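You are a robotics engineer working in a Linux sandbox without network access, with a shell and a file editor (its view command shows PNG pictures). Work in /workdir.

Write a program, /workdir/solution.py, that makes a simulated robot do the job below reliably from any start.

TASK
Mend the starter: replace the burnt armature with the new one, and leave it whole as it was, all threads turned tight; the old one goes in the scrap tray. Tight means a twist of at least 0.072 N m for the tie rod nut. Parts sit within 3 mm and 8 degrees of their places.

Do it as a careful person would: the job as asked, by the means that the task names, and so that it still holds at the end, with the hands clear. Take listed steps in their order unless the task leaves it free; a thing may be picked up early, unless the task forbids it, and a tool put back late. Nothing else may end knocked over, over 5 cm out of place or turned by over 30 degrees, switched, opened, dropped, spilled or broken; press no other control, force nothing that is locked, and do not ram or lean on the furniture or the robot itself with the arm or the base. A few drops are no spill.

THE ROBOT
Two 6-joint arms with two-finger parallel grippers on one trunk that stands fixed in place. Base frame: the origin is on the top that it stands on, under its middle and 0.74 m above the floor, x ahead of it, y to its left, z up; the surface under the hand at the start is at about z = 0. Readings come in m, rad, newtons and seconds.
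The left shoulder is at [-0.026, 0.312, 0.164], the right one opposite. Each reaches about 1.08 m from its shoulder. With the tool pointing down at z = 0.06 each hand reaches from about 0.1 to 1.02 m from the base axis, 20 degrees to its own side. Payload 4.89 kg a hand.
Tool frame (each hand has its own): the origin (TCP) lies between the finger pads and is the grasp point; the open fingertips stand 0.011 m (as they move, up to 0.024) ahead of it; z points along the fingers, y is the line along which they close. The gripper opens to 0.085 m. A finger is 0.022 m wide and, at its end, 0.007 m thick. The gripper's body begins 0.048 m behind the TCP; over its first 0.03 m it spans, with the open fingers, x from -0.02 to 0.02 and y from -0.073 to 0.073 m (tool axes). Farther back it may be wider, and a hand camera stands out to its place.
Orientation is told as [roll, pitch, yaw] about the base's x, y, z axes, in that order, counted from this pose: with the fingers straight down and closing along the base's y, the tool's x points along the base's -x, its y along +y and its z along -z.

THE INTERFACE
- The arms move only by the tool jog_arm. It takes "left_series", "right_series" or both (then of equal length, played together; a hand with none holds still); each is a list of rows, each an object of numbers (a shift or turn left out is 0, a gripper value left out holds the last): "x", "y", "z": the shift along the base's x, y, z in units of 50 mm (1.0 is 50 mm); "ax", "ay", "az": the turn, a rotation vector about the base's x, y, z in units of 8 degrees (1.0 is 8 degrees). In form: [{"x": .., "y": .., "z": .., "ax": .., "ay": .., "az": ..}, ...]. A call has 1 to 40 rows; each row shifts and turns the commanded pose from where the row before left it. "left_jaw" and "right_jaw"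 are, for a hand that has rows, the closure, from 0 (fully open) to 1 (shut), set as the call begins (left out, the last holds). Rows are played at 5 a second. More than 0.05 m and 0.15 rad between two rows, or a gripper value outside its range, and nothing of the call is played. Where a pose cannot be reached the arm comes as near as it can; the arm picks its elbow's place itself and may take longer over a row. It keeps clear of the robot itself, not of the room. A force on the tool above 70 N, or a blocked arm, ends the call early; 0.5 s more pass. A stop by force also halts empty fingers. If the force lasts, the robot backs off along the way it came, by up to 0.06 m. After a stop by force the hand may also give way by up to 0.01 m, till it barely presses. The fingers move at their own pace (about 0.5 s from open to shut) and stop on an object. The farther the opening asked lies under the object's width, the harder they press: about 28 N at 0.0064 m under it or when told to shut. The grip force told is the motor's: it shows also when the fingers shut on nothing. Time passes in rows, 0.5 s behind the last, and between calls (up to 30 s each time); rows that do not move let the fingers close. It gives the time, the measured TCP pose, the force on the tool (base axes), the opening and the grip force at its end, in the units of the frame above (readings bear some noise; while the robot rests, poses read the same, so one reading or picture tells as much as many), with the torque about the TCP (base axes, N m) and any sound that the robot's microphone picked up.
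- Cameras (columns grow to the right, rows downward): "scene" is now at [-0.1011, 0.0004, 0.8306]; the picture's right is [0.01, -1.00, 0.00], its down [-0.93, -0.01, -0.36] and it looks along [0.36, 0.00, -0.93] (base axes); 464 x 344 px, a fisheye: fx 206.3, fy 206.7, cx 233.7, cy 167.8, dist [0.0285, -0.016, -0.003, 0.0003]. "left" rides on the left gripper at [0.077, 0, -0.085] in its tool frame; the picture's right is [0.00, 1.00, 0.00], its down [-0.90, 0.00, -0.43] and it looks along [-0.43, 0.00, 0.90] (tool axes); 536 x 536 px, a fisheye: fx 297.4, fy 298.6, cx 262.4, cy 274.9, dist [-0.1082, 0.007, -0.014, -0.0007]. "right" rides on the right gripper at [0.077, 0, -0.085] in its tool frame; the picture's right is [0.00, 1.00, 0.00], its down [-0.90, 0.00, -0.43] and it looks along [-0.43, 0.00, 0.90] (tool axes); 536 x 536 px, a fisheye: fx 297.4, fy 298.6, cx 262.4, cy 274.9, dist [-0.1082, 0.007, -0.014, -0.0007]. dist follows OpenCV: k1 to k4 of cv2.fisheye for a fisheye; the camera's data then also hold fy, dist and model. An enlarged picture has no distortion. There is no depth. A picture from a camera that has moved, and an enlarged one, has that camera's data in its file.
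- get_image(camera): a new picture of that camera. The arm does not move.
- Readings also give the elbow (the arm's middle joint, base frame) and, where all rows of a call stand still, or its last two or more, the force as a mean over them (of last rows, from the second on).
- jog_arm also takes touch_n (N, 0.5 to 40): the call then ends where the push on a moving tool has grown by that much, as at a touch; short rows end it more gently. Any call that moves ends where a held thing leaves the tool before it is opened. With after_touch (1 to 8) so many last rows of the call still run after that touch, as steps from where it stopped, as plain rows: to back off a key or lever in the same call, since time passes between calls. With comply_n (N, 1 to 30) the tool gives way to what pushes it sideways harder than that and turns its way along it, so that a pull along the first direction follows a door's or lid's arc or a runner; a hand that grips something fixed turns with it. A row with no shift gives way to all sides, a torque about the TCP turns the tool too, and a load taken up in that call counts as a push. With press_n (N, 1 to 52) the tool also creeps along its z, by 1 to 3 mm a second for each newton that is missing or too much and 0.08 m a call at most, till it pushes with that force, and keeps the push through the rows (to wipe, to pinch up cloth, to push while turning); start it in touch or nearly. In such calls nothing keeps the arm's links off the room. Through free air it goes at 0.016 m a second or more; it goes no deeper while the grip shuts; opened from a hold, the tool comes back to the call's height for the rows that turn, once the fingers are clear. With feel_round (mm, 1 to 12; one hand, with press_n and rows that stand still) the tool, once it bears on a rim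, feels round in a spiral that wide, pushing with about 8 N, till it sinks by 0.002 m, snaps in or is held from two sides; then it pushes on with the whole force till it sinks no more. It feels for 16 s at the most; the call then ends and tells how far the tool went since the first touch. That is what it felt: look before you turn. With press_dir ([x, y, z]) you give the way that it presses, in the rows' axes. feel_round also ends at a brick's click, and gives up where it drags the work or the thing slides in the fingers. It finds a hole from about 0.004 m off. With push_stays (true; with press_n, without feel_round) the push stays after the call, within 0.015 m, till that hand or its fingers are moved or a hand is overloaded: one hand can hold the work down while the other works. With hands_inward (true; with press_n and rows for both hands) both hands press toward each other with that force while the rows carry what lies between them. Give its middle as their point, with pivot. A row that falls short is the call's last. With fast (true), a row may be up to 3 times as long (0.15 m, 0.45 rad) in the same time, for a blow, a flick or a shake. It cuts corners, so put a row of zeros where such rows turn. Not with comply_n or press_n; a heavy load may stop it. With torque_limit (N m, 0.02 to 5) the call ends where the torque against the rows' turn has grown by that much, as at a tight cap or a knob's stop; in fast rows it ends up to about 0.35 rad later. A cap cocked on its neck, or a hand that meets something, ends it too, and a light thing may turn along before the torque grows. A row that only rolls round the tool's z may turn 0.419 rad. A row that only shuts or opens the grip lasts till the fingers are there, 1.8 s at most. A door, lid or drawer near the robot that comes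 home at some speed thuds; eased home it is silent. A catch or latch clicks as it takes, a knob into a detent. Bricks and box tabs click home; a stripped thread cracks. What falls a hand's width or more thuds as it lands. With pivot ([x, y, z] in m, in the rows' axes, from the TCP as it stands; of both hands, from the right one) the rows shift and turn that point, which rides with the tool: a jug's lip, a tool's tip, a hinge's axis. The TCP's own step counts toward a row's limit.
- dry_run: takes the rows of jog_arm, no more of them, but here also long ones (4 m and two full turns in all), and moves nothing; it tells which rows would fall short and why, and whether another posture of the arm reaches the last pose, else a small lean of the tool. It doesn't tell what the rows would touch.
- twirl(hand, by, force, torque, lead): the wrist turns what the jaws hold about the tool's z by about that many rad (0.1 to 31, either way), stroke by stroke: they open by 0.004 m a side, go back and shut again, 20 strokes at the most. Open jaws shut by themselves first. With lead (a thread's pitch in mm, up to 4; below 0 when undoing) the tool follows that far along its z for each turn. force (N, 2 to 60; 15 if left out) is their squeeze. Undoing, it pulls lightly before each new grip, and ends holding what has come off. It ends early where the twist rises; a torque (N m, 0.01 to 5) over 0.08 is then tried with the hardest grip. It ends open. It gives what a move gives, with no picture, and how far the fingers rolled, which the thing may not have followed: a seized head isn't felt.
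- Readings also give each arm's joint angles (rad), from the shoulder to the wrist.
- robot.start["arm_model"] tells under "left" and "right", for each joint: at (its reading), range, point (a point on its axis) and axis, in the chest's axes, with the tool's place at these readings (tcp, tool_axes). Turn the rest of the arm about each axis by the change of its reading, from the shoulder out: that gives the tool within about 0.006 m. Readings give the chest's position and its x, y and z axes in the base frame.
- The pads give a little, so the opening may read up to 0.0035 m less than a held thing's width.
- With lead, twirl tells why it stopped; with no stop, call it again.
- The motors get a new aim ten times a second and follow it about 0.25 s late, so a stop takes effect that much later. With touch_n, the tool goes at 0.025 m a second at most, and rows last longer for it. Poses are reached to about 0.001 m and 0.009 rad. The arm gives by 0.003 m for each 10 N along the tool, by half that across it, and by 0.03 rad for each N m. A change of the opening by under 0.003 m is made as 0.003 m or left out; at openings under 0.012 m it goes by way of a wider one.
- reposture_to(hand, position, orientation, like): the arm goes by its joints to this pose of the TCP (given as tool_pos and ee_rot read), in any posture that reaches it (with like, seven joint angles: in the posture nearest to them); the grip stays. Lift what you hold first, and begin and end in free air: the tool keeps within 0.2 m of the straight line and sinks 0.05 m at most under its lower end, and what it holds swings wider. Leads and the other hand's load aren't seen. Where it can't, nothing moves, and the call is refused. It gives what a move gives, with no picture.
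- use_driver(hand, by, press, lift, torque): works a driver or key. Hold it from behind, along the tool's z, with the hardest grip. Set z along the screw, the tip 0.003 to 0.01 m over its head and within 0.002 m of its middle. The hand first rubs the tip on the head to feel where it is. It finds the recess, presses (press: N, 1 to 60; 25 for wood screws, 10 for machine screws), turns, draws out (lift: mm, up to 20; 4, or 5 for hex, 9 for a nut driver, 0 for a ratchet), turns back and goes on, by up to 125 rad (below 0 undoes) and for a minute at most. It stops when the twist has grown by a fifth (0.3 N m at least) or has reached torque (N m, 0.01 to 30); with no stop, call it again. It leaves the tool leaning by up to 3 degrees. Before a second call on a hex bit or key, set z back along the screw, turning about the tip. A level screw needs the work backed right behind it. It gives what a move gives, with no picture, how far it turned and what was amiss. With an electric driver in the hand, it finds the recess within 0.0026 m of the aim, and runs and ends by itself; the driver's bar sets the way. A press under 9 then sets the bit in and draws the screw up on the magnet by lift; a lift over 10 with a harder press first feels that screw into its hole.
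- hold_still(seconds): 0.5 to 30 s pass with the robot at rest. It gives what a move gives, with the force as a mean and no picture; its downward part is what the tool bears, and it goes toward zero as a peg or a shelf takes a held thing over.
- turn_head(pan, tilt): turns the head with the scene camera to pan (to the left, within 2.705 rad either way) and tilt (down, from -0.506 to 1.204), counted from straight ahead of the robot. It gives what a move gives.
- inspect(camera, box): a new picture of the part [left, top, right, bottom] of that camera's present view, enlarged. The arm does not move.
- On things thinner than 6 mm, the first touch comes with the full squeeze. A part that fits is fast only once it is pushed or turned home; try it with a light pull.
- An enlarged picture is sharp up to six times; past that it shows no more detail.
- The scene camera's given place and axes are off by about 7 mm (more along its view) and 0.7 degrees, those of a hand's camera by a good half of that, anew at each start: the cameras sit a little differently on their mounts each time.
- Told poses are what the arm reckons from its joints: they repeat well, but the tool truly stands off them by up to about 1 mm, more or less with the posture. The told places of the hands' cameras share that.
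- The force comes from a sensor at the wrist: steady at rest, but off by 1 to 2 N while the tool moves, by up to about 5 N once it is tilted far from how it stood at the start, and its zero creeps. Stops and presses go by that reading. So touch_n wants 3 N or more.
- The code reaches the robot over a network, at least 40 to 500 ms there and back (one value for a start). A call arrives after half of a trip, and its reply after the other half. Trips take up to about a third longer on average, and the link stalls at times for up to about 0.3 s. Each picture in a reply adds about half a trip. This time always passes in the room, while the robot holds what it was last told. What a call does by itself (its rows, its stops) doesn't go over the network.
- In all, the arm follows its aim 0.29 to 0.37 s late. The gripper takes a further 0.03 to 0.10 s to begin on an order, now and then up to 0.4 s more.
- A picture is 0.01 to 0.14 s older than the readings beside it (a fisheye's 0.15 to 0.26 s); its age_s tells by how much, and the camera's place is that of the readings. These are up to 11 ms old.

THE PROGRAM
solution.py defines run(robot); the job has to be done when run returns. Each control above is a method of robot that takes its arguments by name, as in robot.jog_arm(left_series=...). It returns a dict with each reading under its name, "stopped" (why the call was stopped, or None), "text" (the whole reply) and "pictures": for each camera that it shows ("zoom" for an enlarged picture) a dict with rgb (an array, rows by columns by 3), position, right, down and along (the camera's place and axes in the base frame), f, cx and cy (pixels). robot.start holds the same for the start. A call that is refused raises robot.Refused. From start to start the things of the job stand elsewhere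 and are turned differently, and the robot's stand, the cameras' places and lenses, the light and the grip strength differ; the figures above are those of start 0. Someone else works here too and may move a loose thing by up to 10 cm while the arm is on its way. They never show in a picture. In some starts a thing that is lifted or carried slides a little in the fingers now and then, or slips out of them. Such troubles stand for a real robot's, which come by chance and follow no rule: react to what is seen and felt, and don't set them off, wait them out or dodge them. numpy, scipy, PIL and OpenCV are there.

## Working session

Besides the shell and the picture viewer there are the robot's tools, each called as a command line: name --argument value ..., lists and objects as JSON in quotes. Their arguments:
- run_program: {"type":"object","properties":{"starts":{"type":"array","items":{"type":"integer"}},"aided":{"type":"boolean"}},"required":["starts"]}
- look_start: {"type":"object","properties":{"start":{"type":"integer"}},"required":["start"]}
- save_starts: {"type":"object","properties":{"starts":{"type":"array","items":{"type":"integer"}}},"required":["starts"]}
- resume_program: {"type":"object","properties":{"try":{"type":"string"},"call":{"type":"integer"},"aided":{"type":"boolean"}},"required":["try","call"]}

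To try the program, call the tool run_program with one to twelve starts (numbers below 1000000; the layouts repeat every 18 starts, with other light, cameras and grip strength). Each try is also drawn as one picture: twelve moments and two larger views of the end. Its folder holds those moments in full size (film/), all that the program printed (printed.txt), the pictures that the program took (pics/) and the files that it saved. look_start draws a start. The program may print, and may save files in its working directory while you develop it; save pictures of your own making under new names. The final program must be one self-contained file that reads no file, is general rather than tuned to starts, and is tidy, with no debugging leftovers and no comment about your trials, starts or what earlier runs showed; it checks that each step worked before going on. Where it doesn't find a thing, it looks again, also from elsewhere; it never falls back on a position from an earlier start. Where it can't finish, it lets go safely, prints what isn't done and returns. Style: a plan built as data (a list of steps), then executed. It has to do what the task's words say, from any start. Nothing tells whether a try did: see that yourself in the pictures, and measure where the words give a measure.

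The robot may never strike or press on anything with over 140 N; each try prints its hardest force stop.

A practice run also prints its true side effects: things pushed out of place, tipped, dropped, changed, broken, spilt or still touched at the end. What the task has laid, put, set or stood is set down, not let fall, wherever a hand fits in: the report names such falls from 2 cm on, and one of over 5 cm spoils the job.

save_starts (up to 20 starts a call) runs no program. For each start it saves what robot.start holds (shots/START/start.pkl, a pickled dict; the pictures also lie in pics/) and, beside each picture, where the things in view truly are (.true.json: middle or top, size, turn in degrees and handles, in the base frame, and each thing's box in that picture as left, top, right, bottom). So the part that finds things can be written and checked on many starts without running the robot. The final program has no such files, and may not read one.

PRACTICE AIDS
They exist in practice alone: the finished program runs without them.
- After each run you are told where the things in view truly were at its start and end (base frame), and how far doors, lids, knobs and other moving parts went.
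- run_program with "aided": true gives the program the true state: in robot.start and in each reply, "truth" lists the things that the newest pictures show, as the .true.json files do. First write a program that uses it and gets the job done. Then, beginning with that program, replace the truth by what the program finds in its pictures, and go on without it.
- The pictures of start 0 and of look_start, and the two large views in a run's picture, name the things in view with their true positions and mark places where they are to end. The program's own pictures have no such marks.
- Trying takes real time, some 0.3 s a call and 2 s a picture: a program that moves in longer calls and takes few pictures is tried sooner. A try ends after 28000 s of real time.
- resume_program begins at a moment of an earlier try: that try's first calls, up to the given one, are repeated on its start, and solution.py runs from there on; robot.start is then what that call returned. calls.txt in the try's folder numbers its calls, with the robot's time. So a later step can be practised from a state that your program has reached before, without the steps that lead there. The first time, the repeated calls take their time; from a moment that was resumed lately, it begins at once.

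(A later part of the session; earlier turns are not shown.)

```bash
cd /workdir; cat src/e_job.py
```

```text
# ---------------------------------------------------------------- the work place

CRUISE = ROD_TOP + 0.016    # nothing that the hand carries goes across lower than this
ROOM = 0.02                 # a gap that counts as ample
NO_ROOM = -0.008            # the gap at which the balls round the arm are more than generous
SELF_GAP = 0.018            # what the robot keeps between its own parts
YAWS = np.arange(8) * FULL / 8
# Where the hand stands over the starter to set up its camera: quarter turns, and offsets to choose from.
STANDS = ((0, [0.08]), (0, [0]), (1, [0.08, 0.04, 0]), (2, [0]), (2, [0.08, 0.04]), (3, [0.08, 0.04, 0]))


class Bench:
    """The robot at its bench: what it knows of the things there, and how it gets about and looks."""

    def __init__(self, robot):
        self.robot = robot
        self.arms = [Arm(robot, 'left', [shift(0.35, 0.15, 0.4)]),
                     Arm(robot, 'right', [shift(0.33, -0.33, 0.65), frame((0.13, -0.12, 0.69), 0.9)])]
        self.arm = self.worker = None               # the arm that is out, and the one that suits the starter
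        self.held = self.hold = None                # the part in the jaws, and its pose in the hand's frame
        self.wood = self.wall = self.leaflets = None
        self.surroundings = None                    # the view from above of the part that is to be taken
        self.pans = cycle((-0.6, -0.9, -0.3))
        parts = [nut('first nut', ROD), nut('second nut', -ROD), end_cover(), brush_plate(),
                 armature('burnt armature'), armature('new armature', colour='copper', place='loose')]
        self.parts = {part.name: part for part in parts}
        self.starter = Thing('starter', self.starter_outline(), 0.06, ROD_TOP, HALF, 'blue')
        self.tray = scrap_tray()

    def other(self, arm):
        return self.arms[arm is self.arms[0]]

    def parts_in(self, *places):
        return [part for part in self.parts.values() if part.place in places]

    def starter_outline(self):
        """The starter as it looks from above with the parts that are on it now."""
        on = {part.name: part for part in self.parts_in('starter')}
        top = on.get('end cover') or on.get('brush plate')
        return np.vstack([BASE_PLATE, moved(top.outline, top.seat) if top else CASE_RIM,
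                          *(moved(ROD_END, shift(x)) for x in (ROD, -ROD))])

    @property
    def hang(self):
        """How far the fingers, or what they hold, reach under the TCP."""
        return self.held.hang if self.held else TIPS

    # -- keeping clear

    def posts(self):
        """Upright cylinders (x, y, radius, height) round what stands on the bench."""
        posts = [(*self.starter.pose[:2, 3], 0.03, 0.132)]
        posts += [(*apply(self.starter.pose, (x, 0, 0))[:2], 0.01, ROD_TOP) for x in (ROD, -ROD)]
        for part in self.parts_in('loose'):
            radius = part.reach if part.lying else part.radius + 0.1 * part.height
            posts.append((*part.middle[:2], radius, part.level + 2 * part.rise(part.tilt)))
        return np.array(posts)

    def to_leaflets(self, points):
        """How far each point is from the leaflets, which lean back from their front edges."""
        x, y, z = points.T[..., None]
        before = 0.9 * (self.leaflets[:, 0] + 0.5 * z - x)
        return np.hypot(before.clip(0), y - self.leaflets[:, 1]).min(1, initial=1.0)

    def gap(self, arm, pose, posts, at):
        """The least gap round the arm, up to ROOM; the hand may come close to the posts `at` its work."""
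        links = arm.links(pose)
        if links is None or abs(arm.wrist_turn(pose)) > 2.85:
            return -1.0
        hand, forearm = np.c_[apply(pose, HAND_BALLS[:, :3]), HAND_BALLS[:, 3]], np.vstack(links[3:])
        # The arm stays over the small things that lie about, and over taller ones away from the work.
        for balls, clutter in (hand[-3:], 0.015), (forearm, 0.05):
            away = norm(balls[:, :2] - self.starter.pose[:2, 3], axis=1) + balls[:, 3] > 0.5
            if np.any(balls[:, 2] - balls[:, 3] < np.where(away, 0.2, clutter)):
                return -1.0
        others = (norm(posts[:, :2] - at[:2], axis=1) > posts[:, 2] + 0.012) | (posts[:, 3] > at[2] + 0.05)
        resting = self.other(arm).resting_links
        own = min(between(hand, np.vstack([*links[:2], arm.pedestal, resting])), between(forearm, resting)) - SELF_GAP
        gaps = [ROOM, own]
        for balls, things in ((links.reshape(-1, 4), posts), (hand, posts[others])):
            x, y, z, radius = balls.T[..., None]
            beside = np.hypot(x - things[:, 0], y - things[:, 1]) - things[:, 2]
            gaps += [np.min(np.hypot(beside.clip(0), (z - things[:, 3]).clip(0)) - radius, initial=ROOM),
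                     np.min(y - radius - self.wall), np.min(self.to_leaflets(balls[:, :3]) - balls[:, 3])]
        return min(gaps)

    def above(self, pose, hang=0.0):
        """The pose raised until what hangs from the hand is at cruising height."""
        return self.arm.within_reach(shift(z=max(0.0, CRUISE + max(hang, self.hang) - pose[2, 3])) @ pose)

    def room(self, way, posts, hang=0.0):
        """The least gap round the arm in some poses in a row, and on its way there."""
        arm, at, room = self.arm, apply(way[0], -PAD * UP), ROOM
        for pose in way:
            room = min(room, self.gap(arm, pose, posts, at))
            if room < NO_ROOM:
                return room
        top = self.above(way[0], hang)
        down, across = (top, *arm.line(top, way[0], 0.06, 1.0)), arm.line(self.above(arm.pose), top, 0.1, 1.0)
        return min(room, *(self.gap(arm, pose, posts, at) for pose in down),
                   *(self.gap(arm, pose, posts, at) + ROOM / 2 for pose in across))

    def passable(self, way, hang=0.0):
        """Whether the robot itself agrees to some poses in a row, and to the way there."""
        stops = way[::-1][::1 + len(way) // 7][::-1]
        return self.arm.can_go(self.above(self.arm.pose), self.above(way[0], hang), way[0], *stops)

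    def ranked(self, ways, hang, enough, drawback):
        """The ways with enough room as they come; then the others by room, an upright hand and an easy wrist."""
        posts, rated = self.posts(), []
        for way in ways:
            room = self.room(way, posts, hang)
            if room > enough:
                yield way
            elif room > NO_ROOM:
                strain = 0.012 * np.mean([lean_of(pose) for pose in way]) + 0.0004 * abs(self.arm.wrist_turn(way[0]))
                rated.append((strain + drawback(way[0]) - room, way))
        yield from (way for _, way in sorted(rated, key=lambda pair: pair[0]))

    def best(self, ways, what, hang=0.0, enough=np.inf, drawback=lambda pose: 0.0):
        """The best of the ways that is passable."""
        for way in islice(self.ranked(ways, hang, enough, drawback), 30):
            if self.passable(way, hang):
                return way
        raise Cramped(f'the {self.arm.side} arm has no room to {what}')

    def travel(self, goal, opening=None):
        """Up, across at cruising height and down to the goal."""
        for stop, jaws in (self.above(self.arm.pose), None), (self.above(goal), opening), (goal, None):
            if jaws or not np.allclose(stop[:3, 3], self.arm.pose[:3, 3], atol=0.002) \
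                    or not np.allclose(stop, self.arm.pose, atol=0.02):
                self.arm.go(stop, opening=jaws, stride=0.03 if self.held else 0.04)

    def use(self, arm):
        """Send the arm that is out to rest and bring out this one, or none."""
        if self.arm not in (arm, None):
            for stop in self.above(self.arm.pose, 0.12), *self.arm.way_to_rest:
                self.arm.go(stop)
        if arm not in (self.arm, None):
            for stop in arm.way_to_rest[-2::-1]:
                arm.go(stop)
        self.arm = arm
        if arm and arm.mount is None:
            self.calibrate()

    # -- looking

    def overview(self):
        """The bench from the head camera, with both arms out of the way."""
        arm = self.arm
        self.use(None)
        self.robot.turn_head(pan=next(self.pans), tilt=1.1)
        whole = View(self.robot.get_image(camera='scene')['pictures']['scene'])
        area = np.array(list(product((0.05, 0.6), (-0.72, 0.1), [0])))
        view = View(self.robot.inspect(camera='scene', box=whole.frame_round(area))['pictures']['zoom'])
        self.use(arm)
        return view

    def look(self, points, margin, level=0.0, yaws=YAWS):
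        """A picture of the points, with the camera as straight over them as the arm allows."""
        level, middle = max(level, CRUISE + self.hang + 0.005), (np.min(points, 0) + np.max(points, 0)) / 2
        ways = [[frame(middle[:2], yaw, lean) @ shift(0.08, 0, level / np.cos(lean) + 0.08 * np.tan(lean))]
                for yaw, lean in product(yaws, LEANS)]
        self.travel(self.best(ways, 'look there')[0])
        return self.arm.picture(points, margin)

    def spot(self, view, thing, within=np.inf):
        """Place a thing roughly by its colour, within that distance of where it was; whether it shows."""
        near = norm(GROUND - thing.middle[:2], axis=-1) < within
        middle = view.patch(thing.colour, {'blue': 0.01, 'red': 0.025, 'copper': 0.055}[thing.colour], near)
        if middle is not None:
            thing.pose, thing.lost = frame(middle, yaw_of(thing.pose)), True
        return middle is not None

    def stances(self, thing, place, step, tilt=0.0):
        """All the ways in which the thing may rest at that place and pitch."""
        if tilt == QUARTER:
            yaws = np.arange(0, FULL, 1.5 * step / max(thing.height / 2, thing.radius))
        elif thing.round_at(tilt):
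            yaws = [yaw_of(self.arm.pose)]
        else:
            count = 2 + int(thing.period * thing.radius / step / 1.5)
            yaws = yaw_of(thing.pose) + np.linspace(-0.5, 0.5, count) * thing.period
        return [thing.resting(place, yaw, tilt) for yaw in yaws]

    def footing(self, view, thing, places):
        """Less than 1 for a small thing at places low down and off the wood, where bolts and holes look like it."""
        wood = uniform_filter(view.ground('wood').astype(float), 9)
        share = map_coordinates(wood, (places[:, :2] - GROUND[0, 0]).T / CELL, order=1)
        return np.where((places[:, 2] < 0.05) & thing.small, np.minimum(0.55 + 0.7 * share, 1), 1)

    def odds(self, view, thing, places, decoys):
        """How likely the thing is at each of the places: more so near where it was, and not where others are."""
        taken = [(decoy, 0.015 if thing.flat else 0.006) for decoy in decoys]
        taken += [(self.starter.middle, 0.045)] * bool(thing.flat and places[0, 2] < 0.05)
        taken += [(bolt, 0.01) for bolt in apply(self.starter.pose, BOLTS) if thing.small]
        for other in self.parts.values():
            if other is not thing and thing.tilts and (other.threaded or other.place != 'starter'):
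                middle = apply(self.starter.pose, other.seat[:3, 3]) if other.place == 'starter' else other.middle
                taken.append((middle, min(thing.reach, other.reach)))
        vacant = np.all([self.to_leaflets(places * (1, 1, 0)) > 0.01,
                         *(norm((places - middle)[:, :2], axis=1) > radius for middle, radius in taken)], 0)
        return vacant * self.footing(view, thing, places) / (1 + 2 * norm((places - thing.middle)[:, :2], axis=1))

    def match(self, view, thing, pose, radius, lifts=(0.0,), turn=0.06):
        """The pose near the given one at which the thing's outline fits the picture, and its score."""
        if on_its_side(pose):
            turns = spread(max(turn, 0.12 * thing.small), 0.02)
        elif thing.round_at(HALF * (pose[2, 2] < 0)):
            turns = [yaw_of(self.arm.pose) - yaw_of(pose)]
        else:
            turns = spread(turn, 0.001 / thing.radius)
        middle = shift(*apply(pose, UP * thing.height / 2))
        poses = [middle @ frame(UP * lift, yaw) @ inv(middle) @ pose for yaw, lift in product(turns, lifts)]
        return search(view, thing.outline_at(pose), poses, radius, 0.0007)

    def identify(self, view, thing, sites, step, decoys=()):
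        """The thing's likeliest pose, any way up, round any of the sites (place, radius); and its score."""
        found, give = [(-np.inf, thing.pose, 0.0)], 0.003 if thing.tilts and not thing.small else 0.0
        for (place, radius), tilt in product(sites, (0.0, *thing.tilts)):
            stances = self.stances(thing, place, step, tilt)
            outline = thing.outline_at(stances[0])
            pose, score = search(view, outline, stances, radius, step,
                                 lambda slides: self.odds(view, thing, place + slides, decoys))
            if score > SURE:
                odds = self.odds(view, thing, apply(pose, [UP * thing.height / 2]), decoys)[0]
                pose, score = self.match(view, thing, pose, step, spread(give, 0.003))
                worth = (odds * score - 0.7 * SURE) * np.sqrt(view.edges(outline, pose)[0].sum())
                if score > 1.5 * SURE or not (thing.flat and tilt == QUARTER):      # much looks like a thin edge
                    found.append((worth, pose, score))
        return max(found, key=lambda each: each[0])[1:]

    def hunt(self, thing, attempt, decoys):
        """A wide look for a thing round where it was; later attempts look from elsewhere. Whether it shows."""
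        perches = thing.perches if norm(thing.middle[:2] - self.starter.pose[:2, 3]) < 0.06 else ()
        centre = thing.middle[:2] + 0.14 * around(4)[attempt % 4] * (attempt > 3)
        try:
            view = self.look([(*centre, 0)], 0.13, level=0.27)
        except Cramped:
            if attempt <= 3:
                raise
            return False
        places = [centre] if attempt == 1 else [centre, *(centre + 0.115 * around(6))]
        if thing.colour and attempt != 2 and self.spot(view, thing, 0.2 if attempt <= 3 else np.inf):
            places = [thing.middle[:2]]
        sites = [(np.r_[place, 0], 0.07) for place in places]
        sites += [(apply(self.starter.pose, UP * z), 0.05) for z in perches]
        thing.pose, score = self.identify(view, thing, sites, np.clip(thing.reach / 15, 0.001, 0.003), decoys)
        return score > SURE

    def examine(self, thing, yaws):
        """A close look at where the thing is thought to be: the score, the pose and the picture."""
        if thing.lost and thing.tilts:
            view = self.look([thing.middle], thing.reach + 0.012, yaws=yaws)
            lifts = [0] if thing.small else [0.003, 0.01]
            sites = [(np.r_[thing.middle[:2], thing.level + lift], 0.008) for lift in lifts]
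            pose, score = self.identify(view, thing, sites, 0.001)
        else:
            view = self.look(thing.points, 0.022, yaws=yaws)
            pose, score = self.match(view, thing, thing.pose, 0.008, turn=min(0.05 + 0.004 / thing.radius, 0.55))
        seen = replace(thing, pose=pose)
        score *= self.footing(view, thing, seen.middle[None])[0]
        return score, refine([view], thing.outline_at(pose), pose, seen.freedom), view

    def find(self, thing):
        """See from above exactly where a thing is, and which way up; the picture."""
        self.starter.outline = self.starter_outline()
        last, decoys, sightings = thing.pose, [], [(0.0, None, None)]
        turns = YAWS[::4] if thing is self.starter else YAWS
        for attempt in range(int(thing.lost), 8):
            if attempt == 3 and thing.colour and not self.held and self.spot(self.overview(), thing):
                last = thing.pose
            if not attempt or self.hunt(thing, attempt, decoys):
                sightings.append(self.examine(thing, yaw_of(thing.pose) + turns))
                if sightings[-1][0] > thing.clear:
                    break
                decoys += [thing.middle] * bool(attempt)
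            thing.pose, thing.lost = last, True
        score, pose, view = max(sightings, key=lambda each: each[0])
        if score < SURE:
            raise Trouble(f'the {thing.name} is not to be seen')
        thing.pose, thing.lost = pose, False
        return view

    def calibrate(self):
        """Learn how the working hand's camera sits, by looking at the starter from all round."""
        arm, starter = self.arm, self.starter
        starter.outline = self.starter_outline()
        if starter.lost:
            view = self.look(starter.points, 0.06, level=0.27)
            stances = [shift(z=z) @ pose for z in spread(0.01, 0.01)
                       for pose in self.stances(starter, starter.middle[:2], 0.003)]
            rough, score = search(view, starter.outline, stances, 0.04, 0.003)
            if score < SURE:
                raise Trouble('the starter is not to be seen')
            starter.pose = frame(rough[:2, 3], yaw_of(rough))
        stands = [[starter.pose @ frame(yaw=turn * QUARTER) @ shift(x, 0, 0.19) for x in offsets]
                  for turn, offsets in STANDS]
        views, rows, tops = [], [0.1 * np.eye(2, 5)], [0.1 * starter.pose[:2, 3]]
        for poses in sorted(stands, key=lambda poses: arm.wrist_turn(poses[0])):
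            poses = [pose for pose in poses if self.room([pose], self.posts()) > 0.005 and self.passable([pose])]
            if not poses:
                continue
            self.travel(poses[0], opening=0.085)
            view = arm.picture(starter.points, 0.025)
            poses = [shift(z=z) @ starter.pose for z in spread(0.02, 0.004)]
            pose, _ = search(view, starter.outline, poses, 0.024, 0.002)
            pose, score = self.match(view, starter, pose, 0.003, spread(0.004, 0.001))
            if score > SURE:
                pose = refine([view], starter.outline, pose, (0.002,) * 3 + (0.01, 0.01, 0.03))
                views.append(view)
                rows.append(np.c_[np.eye(3)[:, :2], -view.told[:3, :3]])
                tops.append(apply(pose, 0.13 * UP) - 0.13 * UP)
        if len(views) < 2 + starter.lost:
            starter.lost = True
            raise Cramped(f'the {arm.side} camera has too few views of the starter')
        solution = np.linalg.lstsq(np.vstack(rows), np.concatenate(tops), rcond=None)[0]
        views[0].mount = np.r_[solution[2:], 0, 0, 0]
        pose = refine(views, starter.outline, frame(solution[:2], yaw_of(starter.pose)),
                      (0.005, 0.005, 0, 0.001, 0.001, 0.05), (0.004,) * 3 + (0.01,) * 3, (8, 6, 4, 3, 2, 1.5, 1.5))
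        arm.mount, starter.pose, starter.lost = views[0].mount, frame(pose[:2, 3], yaw_of(pose)), False
```

```bash
cd /workdir; cat src/f_steps.py
```

```text
# ---------------------------------------------------------------- handling the parts

HOVER = 0.035       # how far over a grip the hand stops for a last look
TRAY_FLOOR = 0.004


class Hands(Bench):
    """Taking, carrying and putting down."""

    def drawback(self, part, grip):
        """What counts against a grip: being like a failed one, things under the fingers, or not being square."""
        pads, ground, view = grip @ shift(z=-PAD), part.footprints(grip), self.surroundings
        snags = sum(1 + (apart(pads, snag @ shift(z=-PAD)) < 0.003)
                    for snag in part.snags if abs(wrap(yaw_of(grip) - yaw_of(snag), HALF)) < 0.3)
        blocked = 1 - np.mean(view.shows('wood', ground) | view.shows('blue', ground) & (part.level > 0.005))
        blocked = blocked + 0.5 if blocked > 0.025 and grip[2, 3] < 0.05 else 0
        off_centre = norm(pads[:2, 3] - part.middle[:2])
        askew = part.flat and not part.round_at(part.tilt) and abs(grip[:3, 1] @ part.pose[:3, 1]) < 0.9
        lean = 0 if part.tilt else lean_of(grip)
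        return 0.025 * snags + 0.1 * blocked + 2 * off_centre + 0.03 * askew + 0.02 * lean

    def choose(self, part, ways):
        return self.best(ways, f'take the {part.name}', part.hang, drawback=partial(self.drawback, part))

    def sight(self, part, ways=Part.grips):
        """Bring the open jaws over a part and see exactly how it sits."""
        seated = part.place == 'starter'
        self.surroundings = self.find(self.starter if seated else part)
        if seated:
            part.pose = self.starter.pose @ part.seat
        self.travel(shift(z=HOVER) @ self.choose(part, ways(part))[0], part.span + part.play)
        if seated and not part.threaded:
            return
        views = self.surroundings, self.arm.picture(part.points, 0.016)
        radius = 0.0 if seated else 0.004 if part.small else 0.002
        lifts = np.arange(-0.001, 0.015, 0.0007) if seated else spread(0.014, 0.001)
        turn = part.period / 2 if part.threaded and not part.lying else 0.06
        pose, score = self.match(views[1], part, part.pose, radius, lifts, turn)
        if part.small and not seated:
            flipped = self.match(views[1], part, part.pose @ frame(UP * part.height, roll=HALF), radius, lifts, turn)
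            pose, score = flipped if flipped[1] > 1.2 * score else (pose, score)
        if score < SURE:
            part.place, part.lost = 'loose', True
            raise Trouble(f'the {part.name} is no longer there')
        if seated:
            part.pose = refine(views[1:], part.outline, pose, (0, 0, 0.001, 0, 0, 0.1))
            return
        # Along this line of sight, the part is where the view from above crosses it, or else right on the bench.
        seen = replace(part, pose=pose)
        ray = seen.middle - views[1].camera[:3, 3]
        ray /= ray[2]
        rise = (part.middle - seen.middle)[:2] @ ray[:2] / (ray[:2] @ ray[:2] + 0.02)
        rise = rise if seen.level + rise > 0.004 else -seen.level
        part.pose = refine(views, part.outline_at(pose), shift(*rise * ray) @ pose, part.freedom)

    def straddle(self, part, ways=Part.grips):
        """Lower the open jaws round the part that was just sighted; the way that they go on."""
        arm, way = self.arm, self.choose(part, ways(part))
        grip, hover = way[0], shift(z=HOVER) @ way[0]
        if not np.allclose(hover, arm.pose, atol=0.6):
            self.travel(hover)
        arm.line_up(hover, -PAD * UP)
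        touched = arm.move(arm.at_height(grip[2, 3]), stride=0.003, touch_n=5)
        short = (arm.pose - grip)[2, 3]
        if short > (part.radius / 2 if part.lying else 0.004):
            part.snags += (grip,)
            raise Trouble(f'the fingers met something on their way to the {part.name}')
        arm.line_up(shift(z=short + 0.0015) @ grip if touched or short > 0.0015 else grip, -PAD * UP)
        return way

    def unscrew(self, nut):
        """Turn a nut until it comes off its rod and stays in the jaws."""
        for _ in range(6):
            self.sight(nut)
            self.straddle(nut)
            self.arm.do('twirl', hand=self.arm.side, by=-31, force=20, torque=1.0, lead=-1.0)
            if self.arm.holding:
                nut.pose[2, 3] = self.arm.pose[2, 3] - PAD - nut.grip
                return
        raise Trouble(f'the {nut.name} does not come off')

    def grasp(self, part, z):
        """Close the jaws on the part between them, note how it sits there, and lift the hand to height z."""
        arm, place = self.arm, part.place
        arm.jaws(0 if part.threaded or part.tilt else part.span - 0.0045 - 0.001 * part.weight)
        if not self.has(part):
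            part.place, part.lost, part.snags = 'loose', True, (*part.snags, arm.pose)
            raise Trouble(f'the jaws missed the {part.name}')
        start = arm.pose
        hold = inv(start) @ part.pose
        pitch = frame(pitch=pitch_of(hold))
        yaw = yaw_of(pitch.T @ hold)
        yaw = yaw - part.period * round(wrap(yaw, HALF) / part.period) if part.flat else 0
        self.hold = shift(hold[0, 3], 0, hold[2, 3]) @ pitch @ frame(yaw=yaw)
        self.held, part.place, part.pose, part.snags = part, 'hand', start @ self.hold, ()
        if arm.move(arm.within_reach(arm.at_height(z)), stride=0.004, touch_n=5 + part.weight) and arm.holding:
            arm.move(start, stride=0.002, touch_n=5 + part.weight)
            self.release(place)
            part.lost, part.perches = True, ()
            raise Trouble(f'the {part.name} sticks')
        self.check_grip()

    def take(self, part):
        """Get the part into the jaws, whichever way up it is, and lift it clear."""
        if part.threaded and part.place == 'starter':
            self.unscrew(part)
        else:
            self.sight(part)
            self.straddle(part)
        self.grasp(part, max(CRUISE + part.hang, self.arm.pose[2, 3] + 0.01))

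    def has(self, part):
        """Whether the jaws hold something as wide as the part."""
        return self.arm.holding and -0.0035 < self.arm.read('grip_width') - part.span < 0.001 + 0.08 * part.span

    def check_grip(self):
        if not self.has(self.held):
            raise Trouble(f'the {self.held.name} has slipped')

    def check_hold(self):
        """See whether the held part has slid or turned in the jaws; too little of a nut shows there to tell."""
        arm, part = self.arm, self.held
        if part.threaded:
            return self.check_grip()
        pads, outline = arm.pose @ shift(z=-PAD), moved(part.outline, shift(z=PAD) @ self.hold)
        view = arm.picture(apply(pads, outline[:, :3]), 0.016)
        self.check_grip()
        turn = 0.3 if part.flat and not part.tilt else 0.0
        slips = product(np.arange(-0.01, 0.003, 0.002), spread(0.21, 0.03))
        found, _ = search(view, outline, [pads @ frame(UP * z, pitch=pitch) for z, pitch in slips], 0.004, 0.0013)
        turns = product(spread(turn, 0.02), spread(0.015, 0.015))
        found, _ = search(view, outline, [found @ frame((), *angles) for angles in turns], 0.001, 0.001)
        found = refine([view], outline, found, (0.002, 0.001, 0.002, 0, 0.03, turn / 6))
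        (shown, before, _), (_, after, _) = (view.edges(outline, pose) for pose in (pads, found))
        moved_by = norm(after - before, axis=1)[shown].max(initial=0) * view.pixel(pads[:3, 3])
        old, new = (search(view, outline, [pose], 0, 0.001)[1] for pose in (pads, found))
        if moved_by > 0.0015 and new > max(SURE, 1.1 * old):
            # The picture tells little along its line of sight, so a slide up that line, or a bit down it, is left out.
            slip = inv(pads) @ found
            ray = (slip - inv(pads) @ view.camera)[:3, 3]
            ray /= norm(ray)
            ahead, down = slip[[0, 2], 3] / ray[[0, 2]]
            depth = np.clip(ahead, min(0.0, down), down)
            self.hold = shift(*-ray * depth * (depth < 0.0035) - PAD * UP) @ slip @ shift(z=PAD) @ self.hold

    def lower(self, goal):
        """Bring the held part straight down till it bears; how far over the goal the hand is then."""
        arm = self.arm
        stopped = arm.move(arm.at_height(goal[2, 3] - 0.014), stride=0.001, touch_n=4 + self.held.weight)
        self.check_grip()
        if not stopped:
            raise Trouble(f'nothing bears the {self.held.name}')
        return (arm.pose - goal)[2, 3]

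    def leave(self, place):
        """Note that the held part is out of the jaws, under where it was."""
        part = self.held
        part.pose = self.arm.pose @ self.hold
        part.pose, part.place, self.held = part.resting(part.middle[:2], yaw_of(part.pose), part.tilt), place, None

    def release(self, place):
        """Open the jaws where the part has come to rest, and rise."""
        self.leave(place)
        self.arm.jaws(self.arm.read('grip_width') + 0.014)
        self.arm.go(self.above(self.arm.pose), stride=0.01)

    def descend(self, pose, gap):
        """Carry the held part to that gap over the pose, feeling for anything in the way."""
        arm, part = self.arm, self.held
        self.travel(self.above(pose @ inv(self.hold)))
        self.check_hold()
        goal = shift(z=gap) @ pose @ inv(self.hold)
        arm.line_up(self.above(goal), self.hold[:3, 3])
        if arm.move(goal, stride=0.004, touch_n=4 + part.weight):
            self.check_grip()
            raise Trouble(f'the {part.name} met something on its way down')

    def on_site(self, part, site):
        """The part's pose on a site, the same way up as it was; the site's yaw is that of the hand."""
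        return site @ part.resting((0, 0), yaw_of(self.hold), part.tilt)

    def put_down(self, site, place):
        pose = self.on_site(self.held, site)
        self.descend(pose, 0.02)
        if self.lower(pose @ inv(self.hold)) > 0.012:
            raise Trouble(f'something is under the {self.held.name}')
        self.release(place)

    def put_back(self):
        """Lower a part that is still held where it was taken, till it bears, and let go."""
        if self.held:
            start = self.held.pose @ inv(self.hold)
            self.travel(self.above(start))
            self.lower(start)
            self.release('loose')

    def ways_down(self, part, site, turning):
        """The ways to put a part on a site and, if it is for turning, to go on and do that there."""
        there = replace(part, pose=self.on_site(part, site))
        down = there.pose @ inv(self.hold)
        return [[down, shift(z=CRUISE) @ way[0], *way] for way in there.turnings()] if turning else [[down]]

    def bare_site(self, part, cramped=()):
        """Where a part can be put: on bare bench between the arms, leaving the wide places free.

        Given the places that were too cramped for turning it, a site elsewhere that has room for that.
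        """
        middle, loose = self.starter.pose[:2, 3] * (0.9, 0.6), self.parts_in('loose')
        turns = YAWS[[0, 1, 7, 2, 6, 3, 5, 4]] if cramped else YAWS[[0, 2, 6, 4]]
        for margin in np.linspace(0.015, 0.005, 8):
            need = max(part.reach if part.lying else part.radius, (part.span + part.play) / 2, 0.018) + margin
            room = distance_transform_edt(self.wood) * CELL
            for other in self.starter, *loose:
                room = np.minimum(room, norm(GROUND - other.middle[:2], axis=-1) - max(other.radius, other.height / 2))
            for place in cramped:
                room[norm(GROUND - place, axis=-1) < 0.025] = 0
            spots, room = (table[::3, ::3][room[::3, ::3] > need] for table in (GROUND, room))
            crowding = sum((0.14 - norm(spots - other.middle[:2], axis=1)).clip(0) for other in loose if other.colour)
            crowding += sum((0.2 - norm(spots - arm.shoulder[:2], axis=1)).clip(0) for arm in self.arms)
            spots = spots[np.argsort(norm(spots - middle, axis=1) + 3 * room + 3 * crowding)[:200]]
            sites = (frame(spot, self.arm.swing(frame(spot)) + turn) for spot, turn in product(spots, turns))
            with suppress(Cramped):
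                ways = (way for site in sites for way in self.ways_down(part, site, bool(cramped)))
                way = self.best(ways, '', part.hang, 0.7 * ROOM)
                site = frame(apply(way[0] @ self.hold, UP * part.height / 2)[:2], yaw_of(way[0]))
                view = self.look([site[:3, 3]], 0.1, yaws=yaw_of(site) + YAWS)
                for other in loose:
                    if other.colour:
                        self.spot(view, other, 0.13)
                distance = norm(GROUND - site[:2, 3], axis=-1)
                bare = view.ground('wood')[distance < need - 0.005].mean() > 0.975
                if bare and self.room(way, self.posts()) > NO_ROOM:
                    return site
                self.wood &= distance > 0.006
        raise Cramped(f'the {self.arm.side} arm finds no bare spot for the {part.name}')

    def set_aside(self, part):
        """Put a part on bare bench; for one that is on the starter, the site is found before it is taken."""
        if part.place == 'loose':
            self.take(part)
        if part.place == 'starter':
            self.hold = shift(z=-part.hang)
        site = self.bare_site(part)
        if part.place == 'starter':
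            self.take(part)
        self.put_down(site, 'loose')

    def turn_over(self, part):
        """Give a fallen part one turn toward upright, where it lies."""
        self.sight(part, Part.turnings)
        if not part.tilt:
            return
        _, lifted, turned, end = self.straddle(part, Part.turnings)
        self.grasp(part, lifted[2, 3])
        self.arm.go(turned, stride=0.01)
        self.lower(end)
        self.release('loose')
        part.lost = True

    def topple(self, part):
        """Tip over a flat part that stands on its edge; onto its underside, unless things are in the way there."""
        view, foot = self.look([part.middle], 0.08), frame((*part.middle[:2], part.level), yaw_of(part.pose))
        bed = np.array([[(-0.045 + x, y, 0) for x in spread(0.02, 0.004)] for y in spread(part.radius, 0.004)])
        behind, before = (view.shows('wood', apply(foot, side * bed)).mean() for side in (1, -1))
        foot = foot @ frame(yaw=HALF * (before > behind + 0.25))
        top = 2 * part.rise(QUARTER) - 0.012
        start, end = self.best([[foot @ frame((x, 0, top), yaw, lean) @ shift(z=TIPS) for x in (0.036, -0.016)]
                                for yaw, lean in product(YAWS[::2], LEANS)], f'tip the {part.name} over')
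        self.travel(self.above(start), opening=0.002)
        part.lost = True
        if self.arm.move(start, stride=0.004, touch_n=4):
            raise Trouble(f'the fingers met something beside the {part.name}')
        self.arm.move(end, stride=0.002, touch_n=5)
        self.arm.go(self.above(self.arm.pose), stride=0.01)
        part.pose = part.resting(apply(foot, bed.mean((0, 1)))[:2], yaw_of(foot) + QUARTER)

    def settle(self, part):
        """Find a loose part, and do not leave it standing on its edge."""
        for _ in range(3):
            self.find(part)
            if not (part.flat and part.lying):
                return
            self.topple(part)
        raise Trouble(f'the {part.name} stays on its edge')

    def stand_up(self, part):
        """Turn a loose part until it is the right way up, moving it to where there is room for that."""
        cramped = []
        for _ in range(6):
            self.settle(part)
            if not part.tilt:
                return
            try:
                self.turn_over(part)
                cramped = []
            except Cramped:
                if cramped:
                    raise
                cramped = [part.middle[:2]]
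                self.take(part)
                self.put_down(self.bare_site(part, cramped), 'loose')
        raise Trouble(f'the {part.name} does not stand up')

    def starter_has_moved(self):
        """Whether the end of the base plate that shows beside the hand is off its known place."""
        pose = self.starter.pose
        near = BASE_PLATE[BASE_PLATE[:, 0] * (pose[:3, 0] @ self.arm.pose[:3, 0]) < 0]
        found, score = search(self.arm.picture(apply(pose, near[:, :3])), near, [pose], 0.008, 0.0007)
        return score < SURE or apart(found, pose) > 0.002

    def insert(self):
        """Put the held part on its seat, feeling round a little where it does not go in at once."""
        arm, part, starter = self.arm, self.held, self.starter
        gap = part.entry - part.seat[2, 3]
        ways = [[starter.pose @ part.seat @ frame(UP * z, turn) @ inv(self.hold) for z in (0, gap)]
                for turn in (0, HALF)]
        goal = self.best(ways, f'put the {part.name} on', enough=ROOM / 2 if part.flat else np.inf)[0]
        seat = inv(starter.pose) @ goal @ self.hold
        self.travel(self.above(goal))
        if self.starter_has_moved():
            self.find(starter)
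        self.descend(starter.pose @ seat, gap)
        for offset in ((0, 0), *(0.0009 * around(6)), *(0.0018 * around(8))):
            goal = shift(*offset) @ starter.pose @ seat @ inv(self.hold)
            arm.line_up(shift(z=gap) @ goal, self.hold[:3, 3])
            if self.lower(goal) < part.leeway:
                return self.release('starter')
            arm.go(arm.at_height(goal[2, 3] + gap), stride=0.004)
            self.check_hold()
        raise Trouble(f'the {part.name} does not go home')

    def lay_in_tray(self):
        """Put the held armature in the tray on its side; if it is upright, lower it about its foot."""
        arm, part = self.arm, self.held
        self.find(self.tray)
        headings = np.add.outer((0, HALF), spread(0.5, 0.25)).ravel()
        if part.lying:
            sites = [self.tray.pose @ frame(UP * TRAY_FLOOR, heading) for heading in headings]
            way = self.best([[self.on_site(part, site) @ inv(self.hold)] for site in sites], 'reach into the tray')
            return self.put_down(frame(sites[0][:3, 3], yaw_of(way[0])), 'tray')
        slant = np.radians(np.linspace(14, 87, 24))
        heights = np.maximum(part.grip * np.cos(slant) + 0.004 * np.sin(slant),
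                             (part.grip - 0.0325) * np.cos(slant) + part.radius * np.sin(slant)) + TRAY_FLOOR + 0.0015
        runs = part.grip * (np.sin(slant.clip(0, np.radians(62))) - np.sin(slant[0])) - 0.012
        ways = [[self.tray.pose @ frame(yaw=heading)
                 @ frame((run, 0, height), facing, lean * np.cos(facing)) @ shift(z=PAD)
                 for run, height, lean in zip(runs, heights, np.radians(np.linspace(*leans, len(slant))))]
                for heading, facing, *leans in product(headings, (0, HALF), (30, 42), (0, 12, 24, 36))]
        way = self.best(ways, 'reach into the tray')
        self.travel(shift(z=0.06) @ way[0])
        arm.move(shift(z=0.012) @ way[0], stride=0.004, touch_n=5)
        if not arm.move(shift(z=-0.03) @ way[0], stride=0.001, touch_n=3) or not arm.holding:
            raise Trouble(f'the {part.name} did not meet the floor of the tray')
        pads = apply(arm.pose, -PAD * UP)[2]
        way = [shift(z=min(0.0, pads - height)) @ pose for pose, height in zip(way, heights)]
        if arm.move(*way, stride=0.003, touch_n=15) and arm.pose[2, 3] > way[-1][2, 3] + 0.008:
            raise Trouble(f'the {part.name} does not lie down')
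        self.release('tray')
        part.pose = part.resting(self.tray.pose[:3, 3], yaw_of(part.pose), QUARTER)
```

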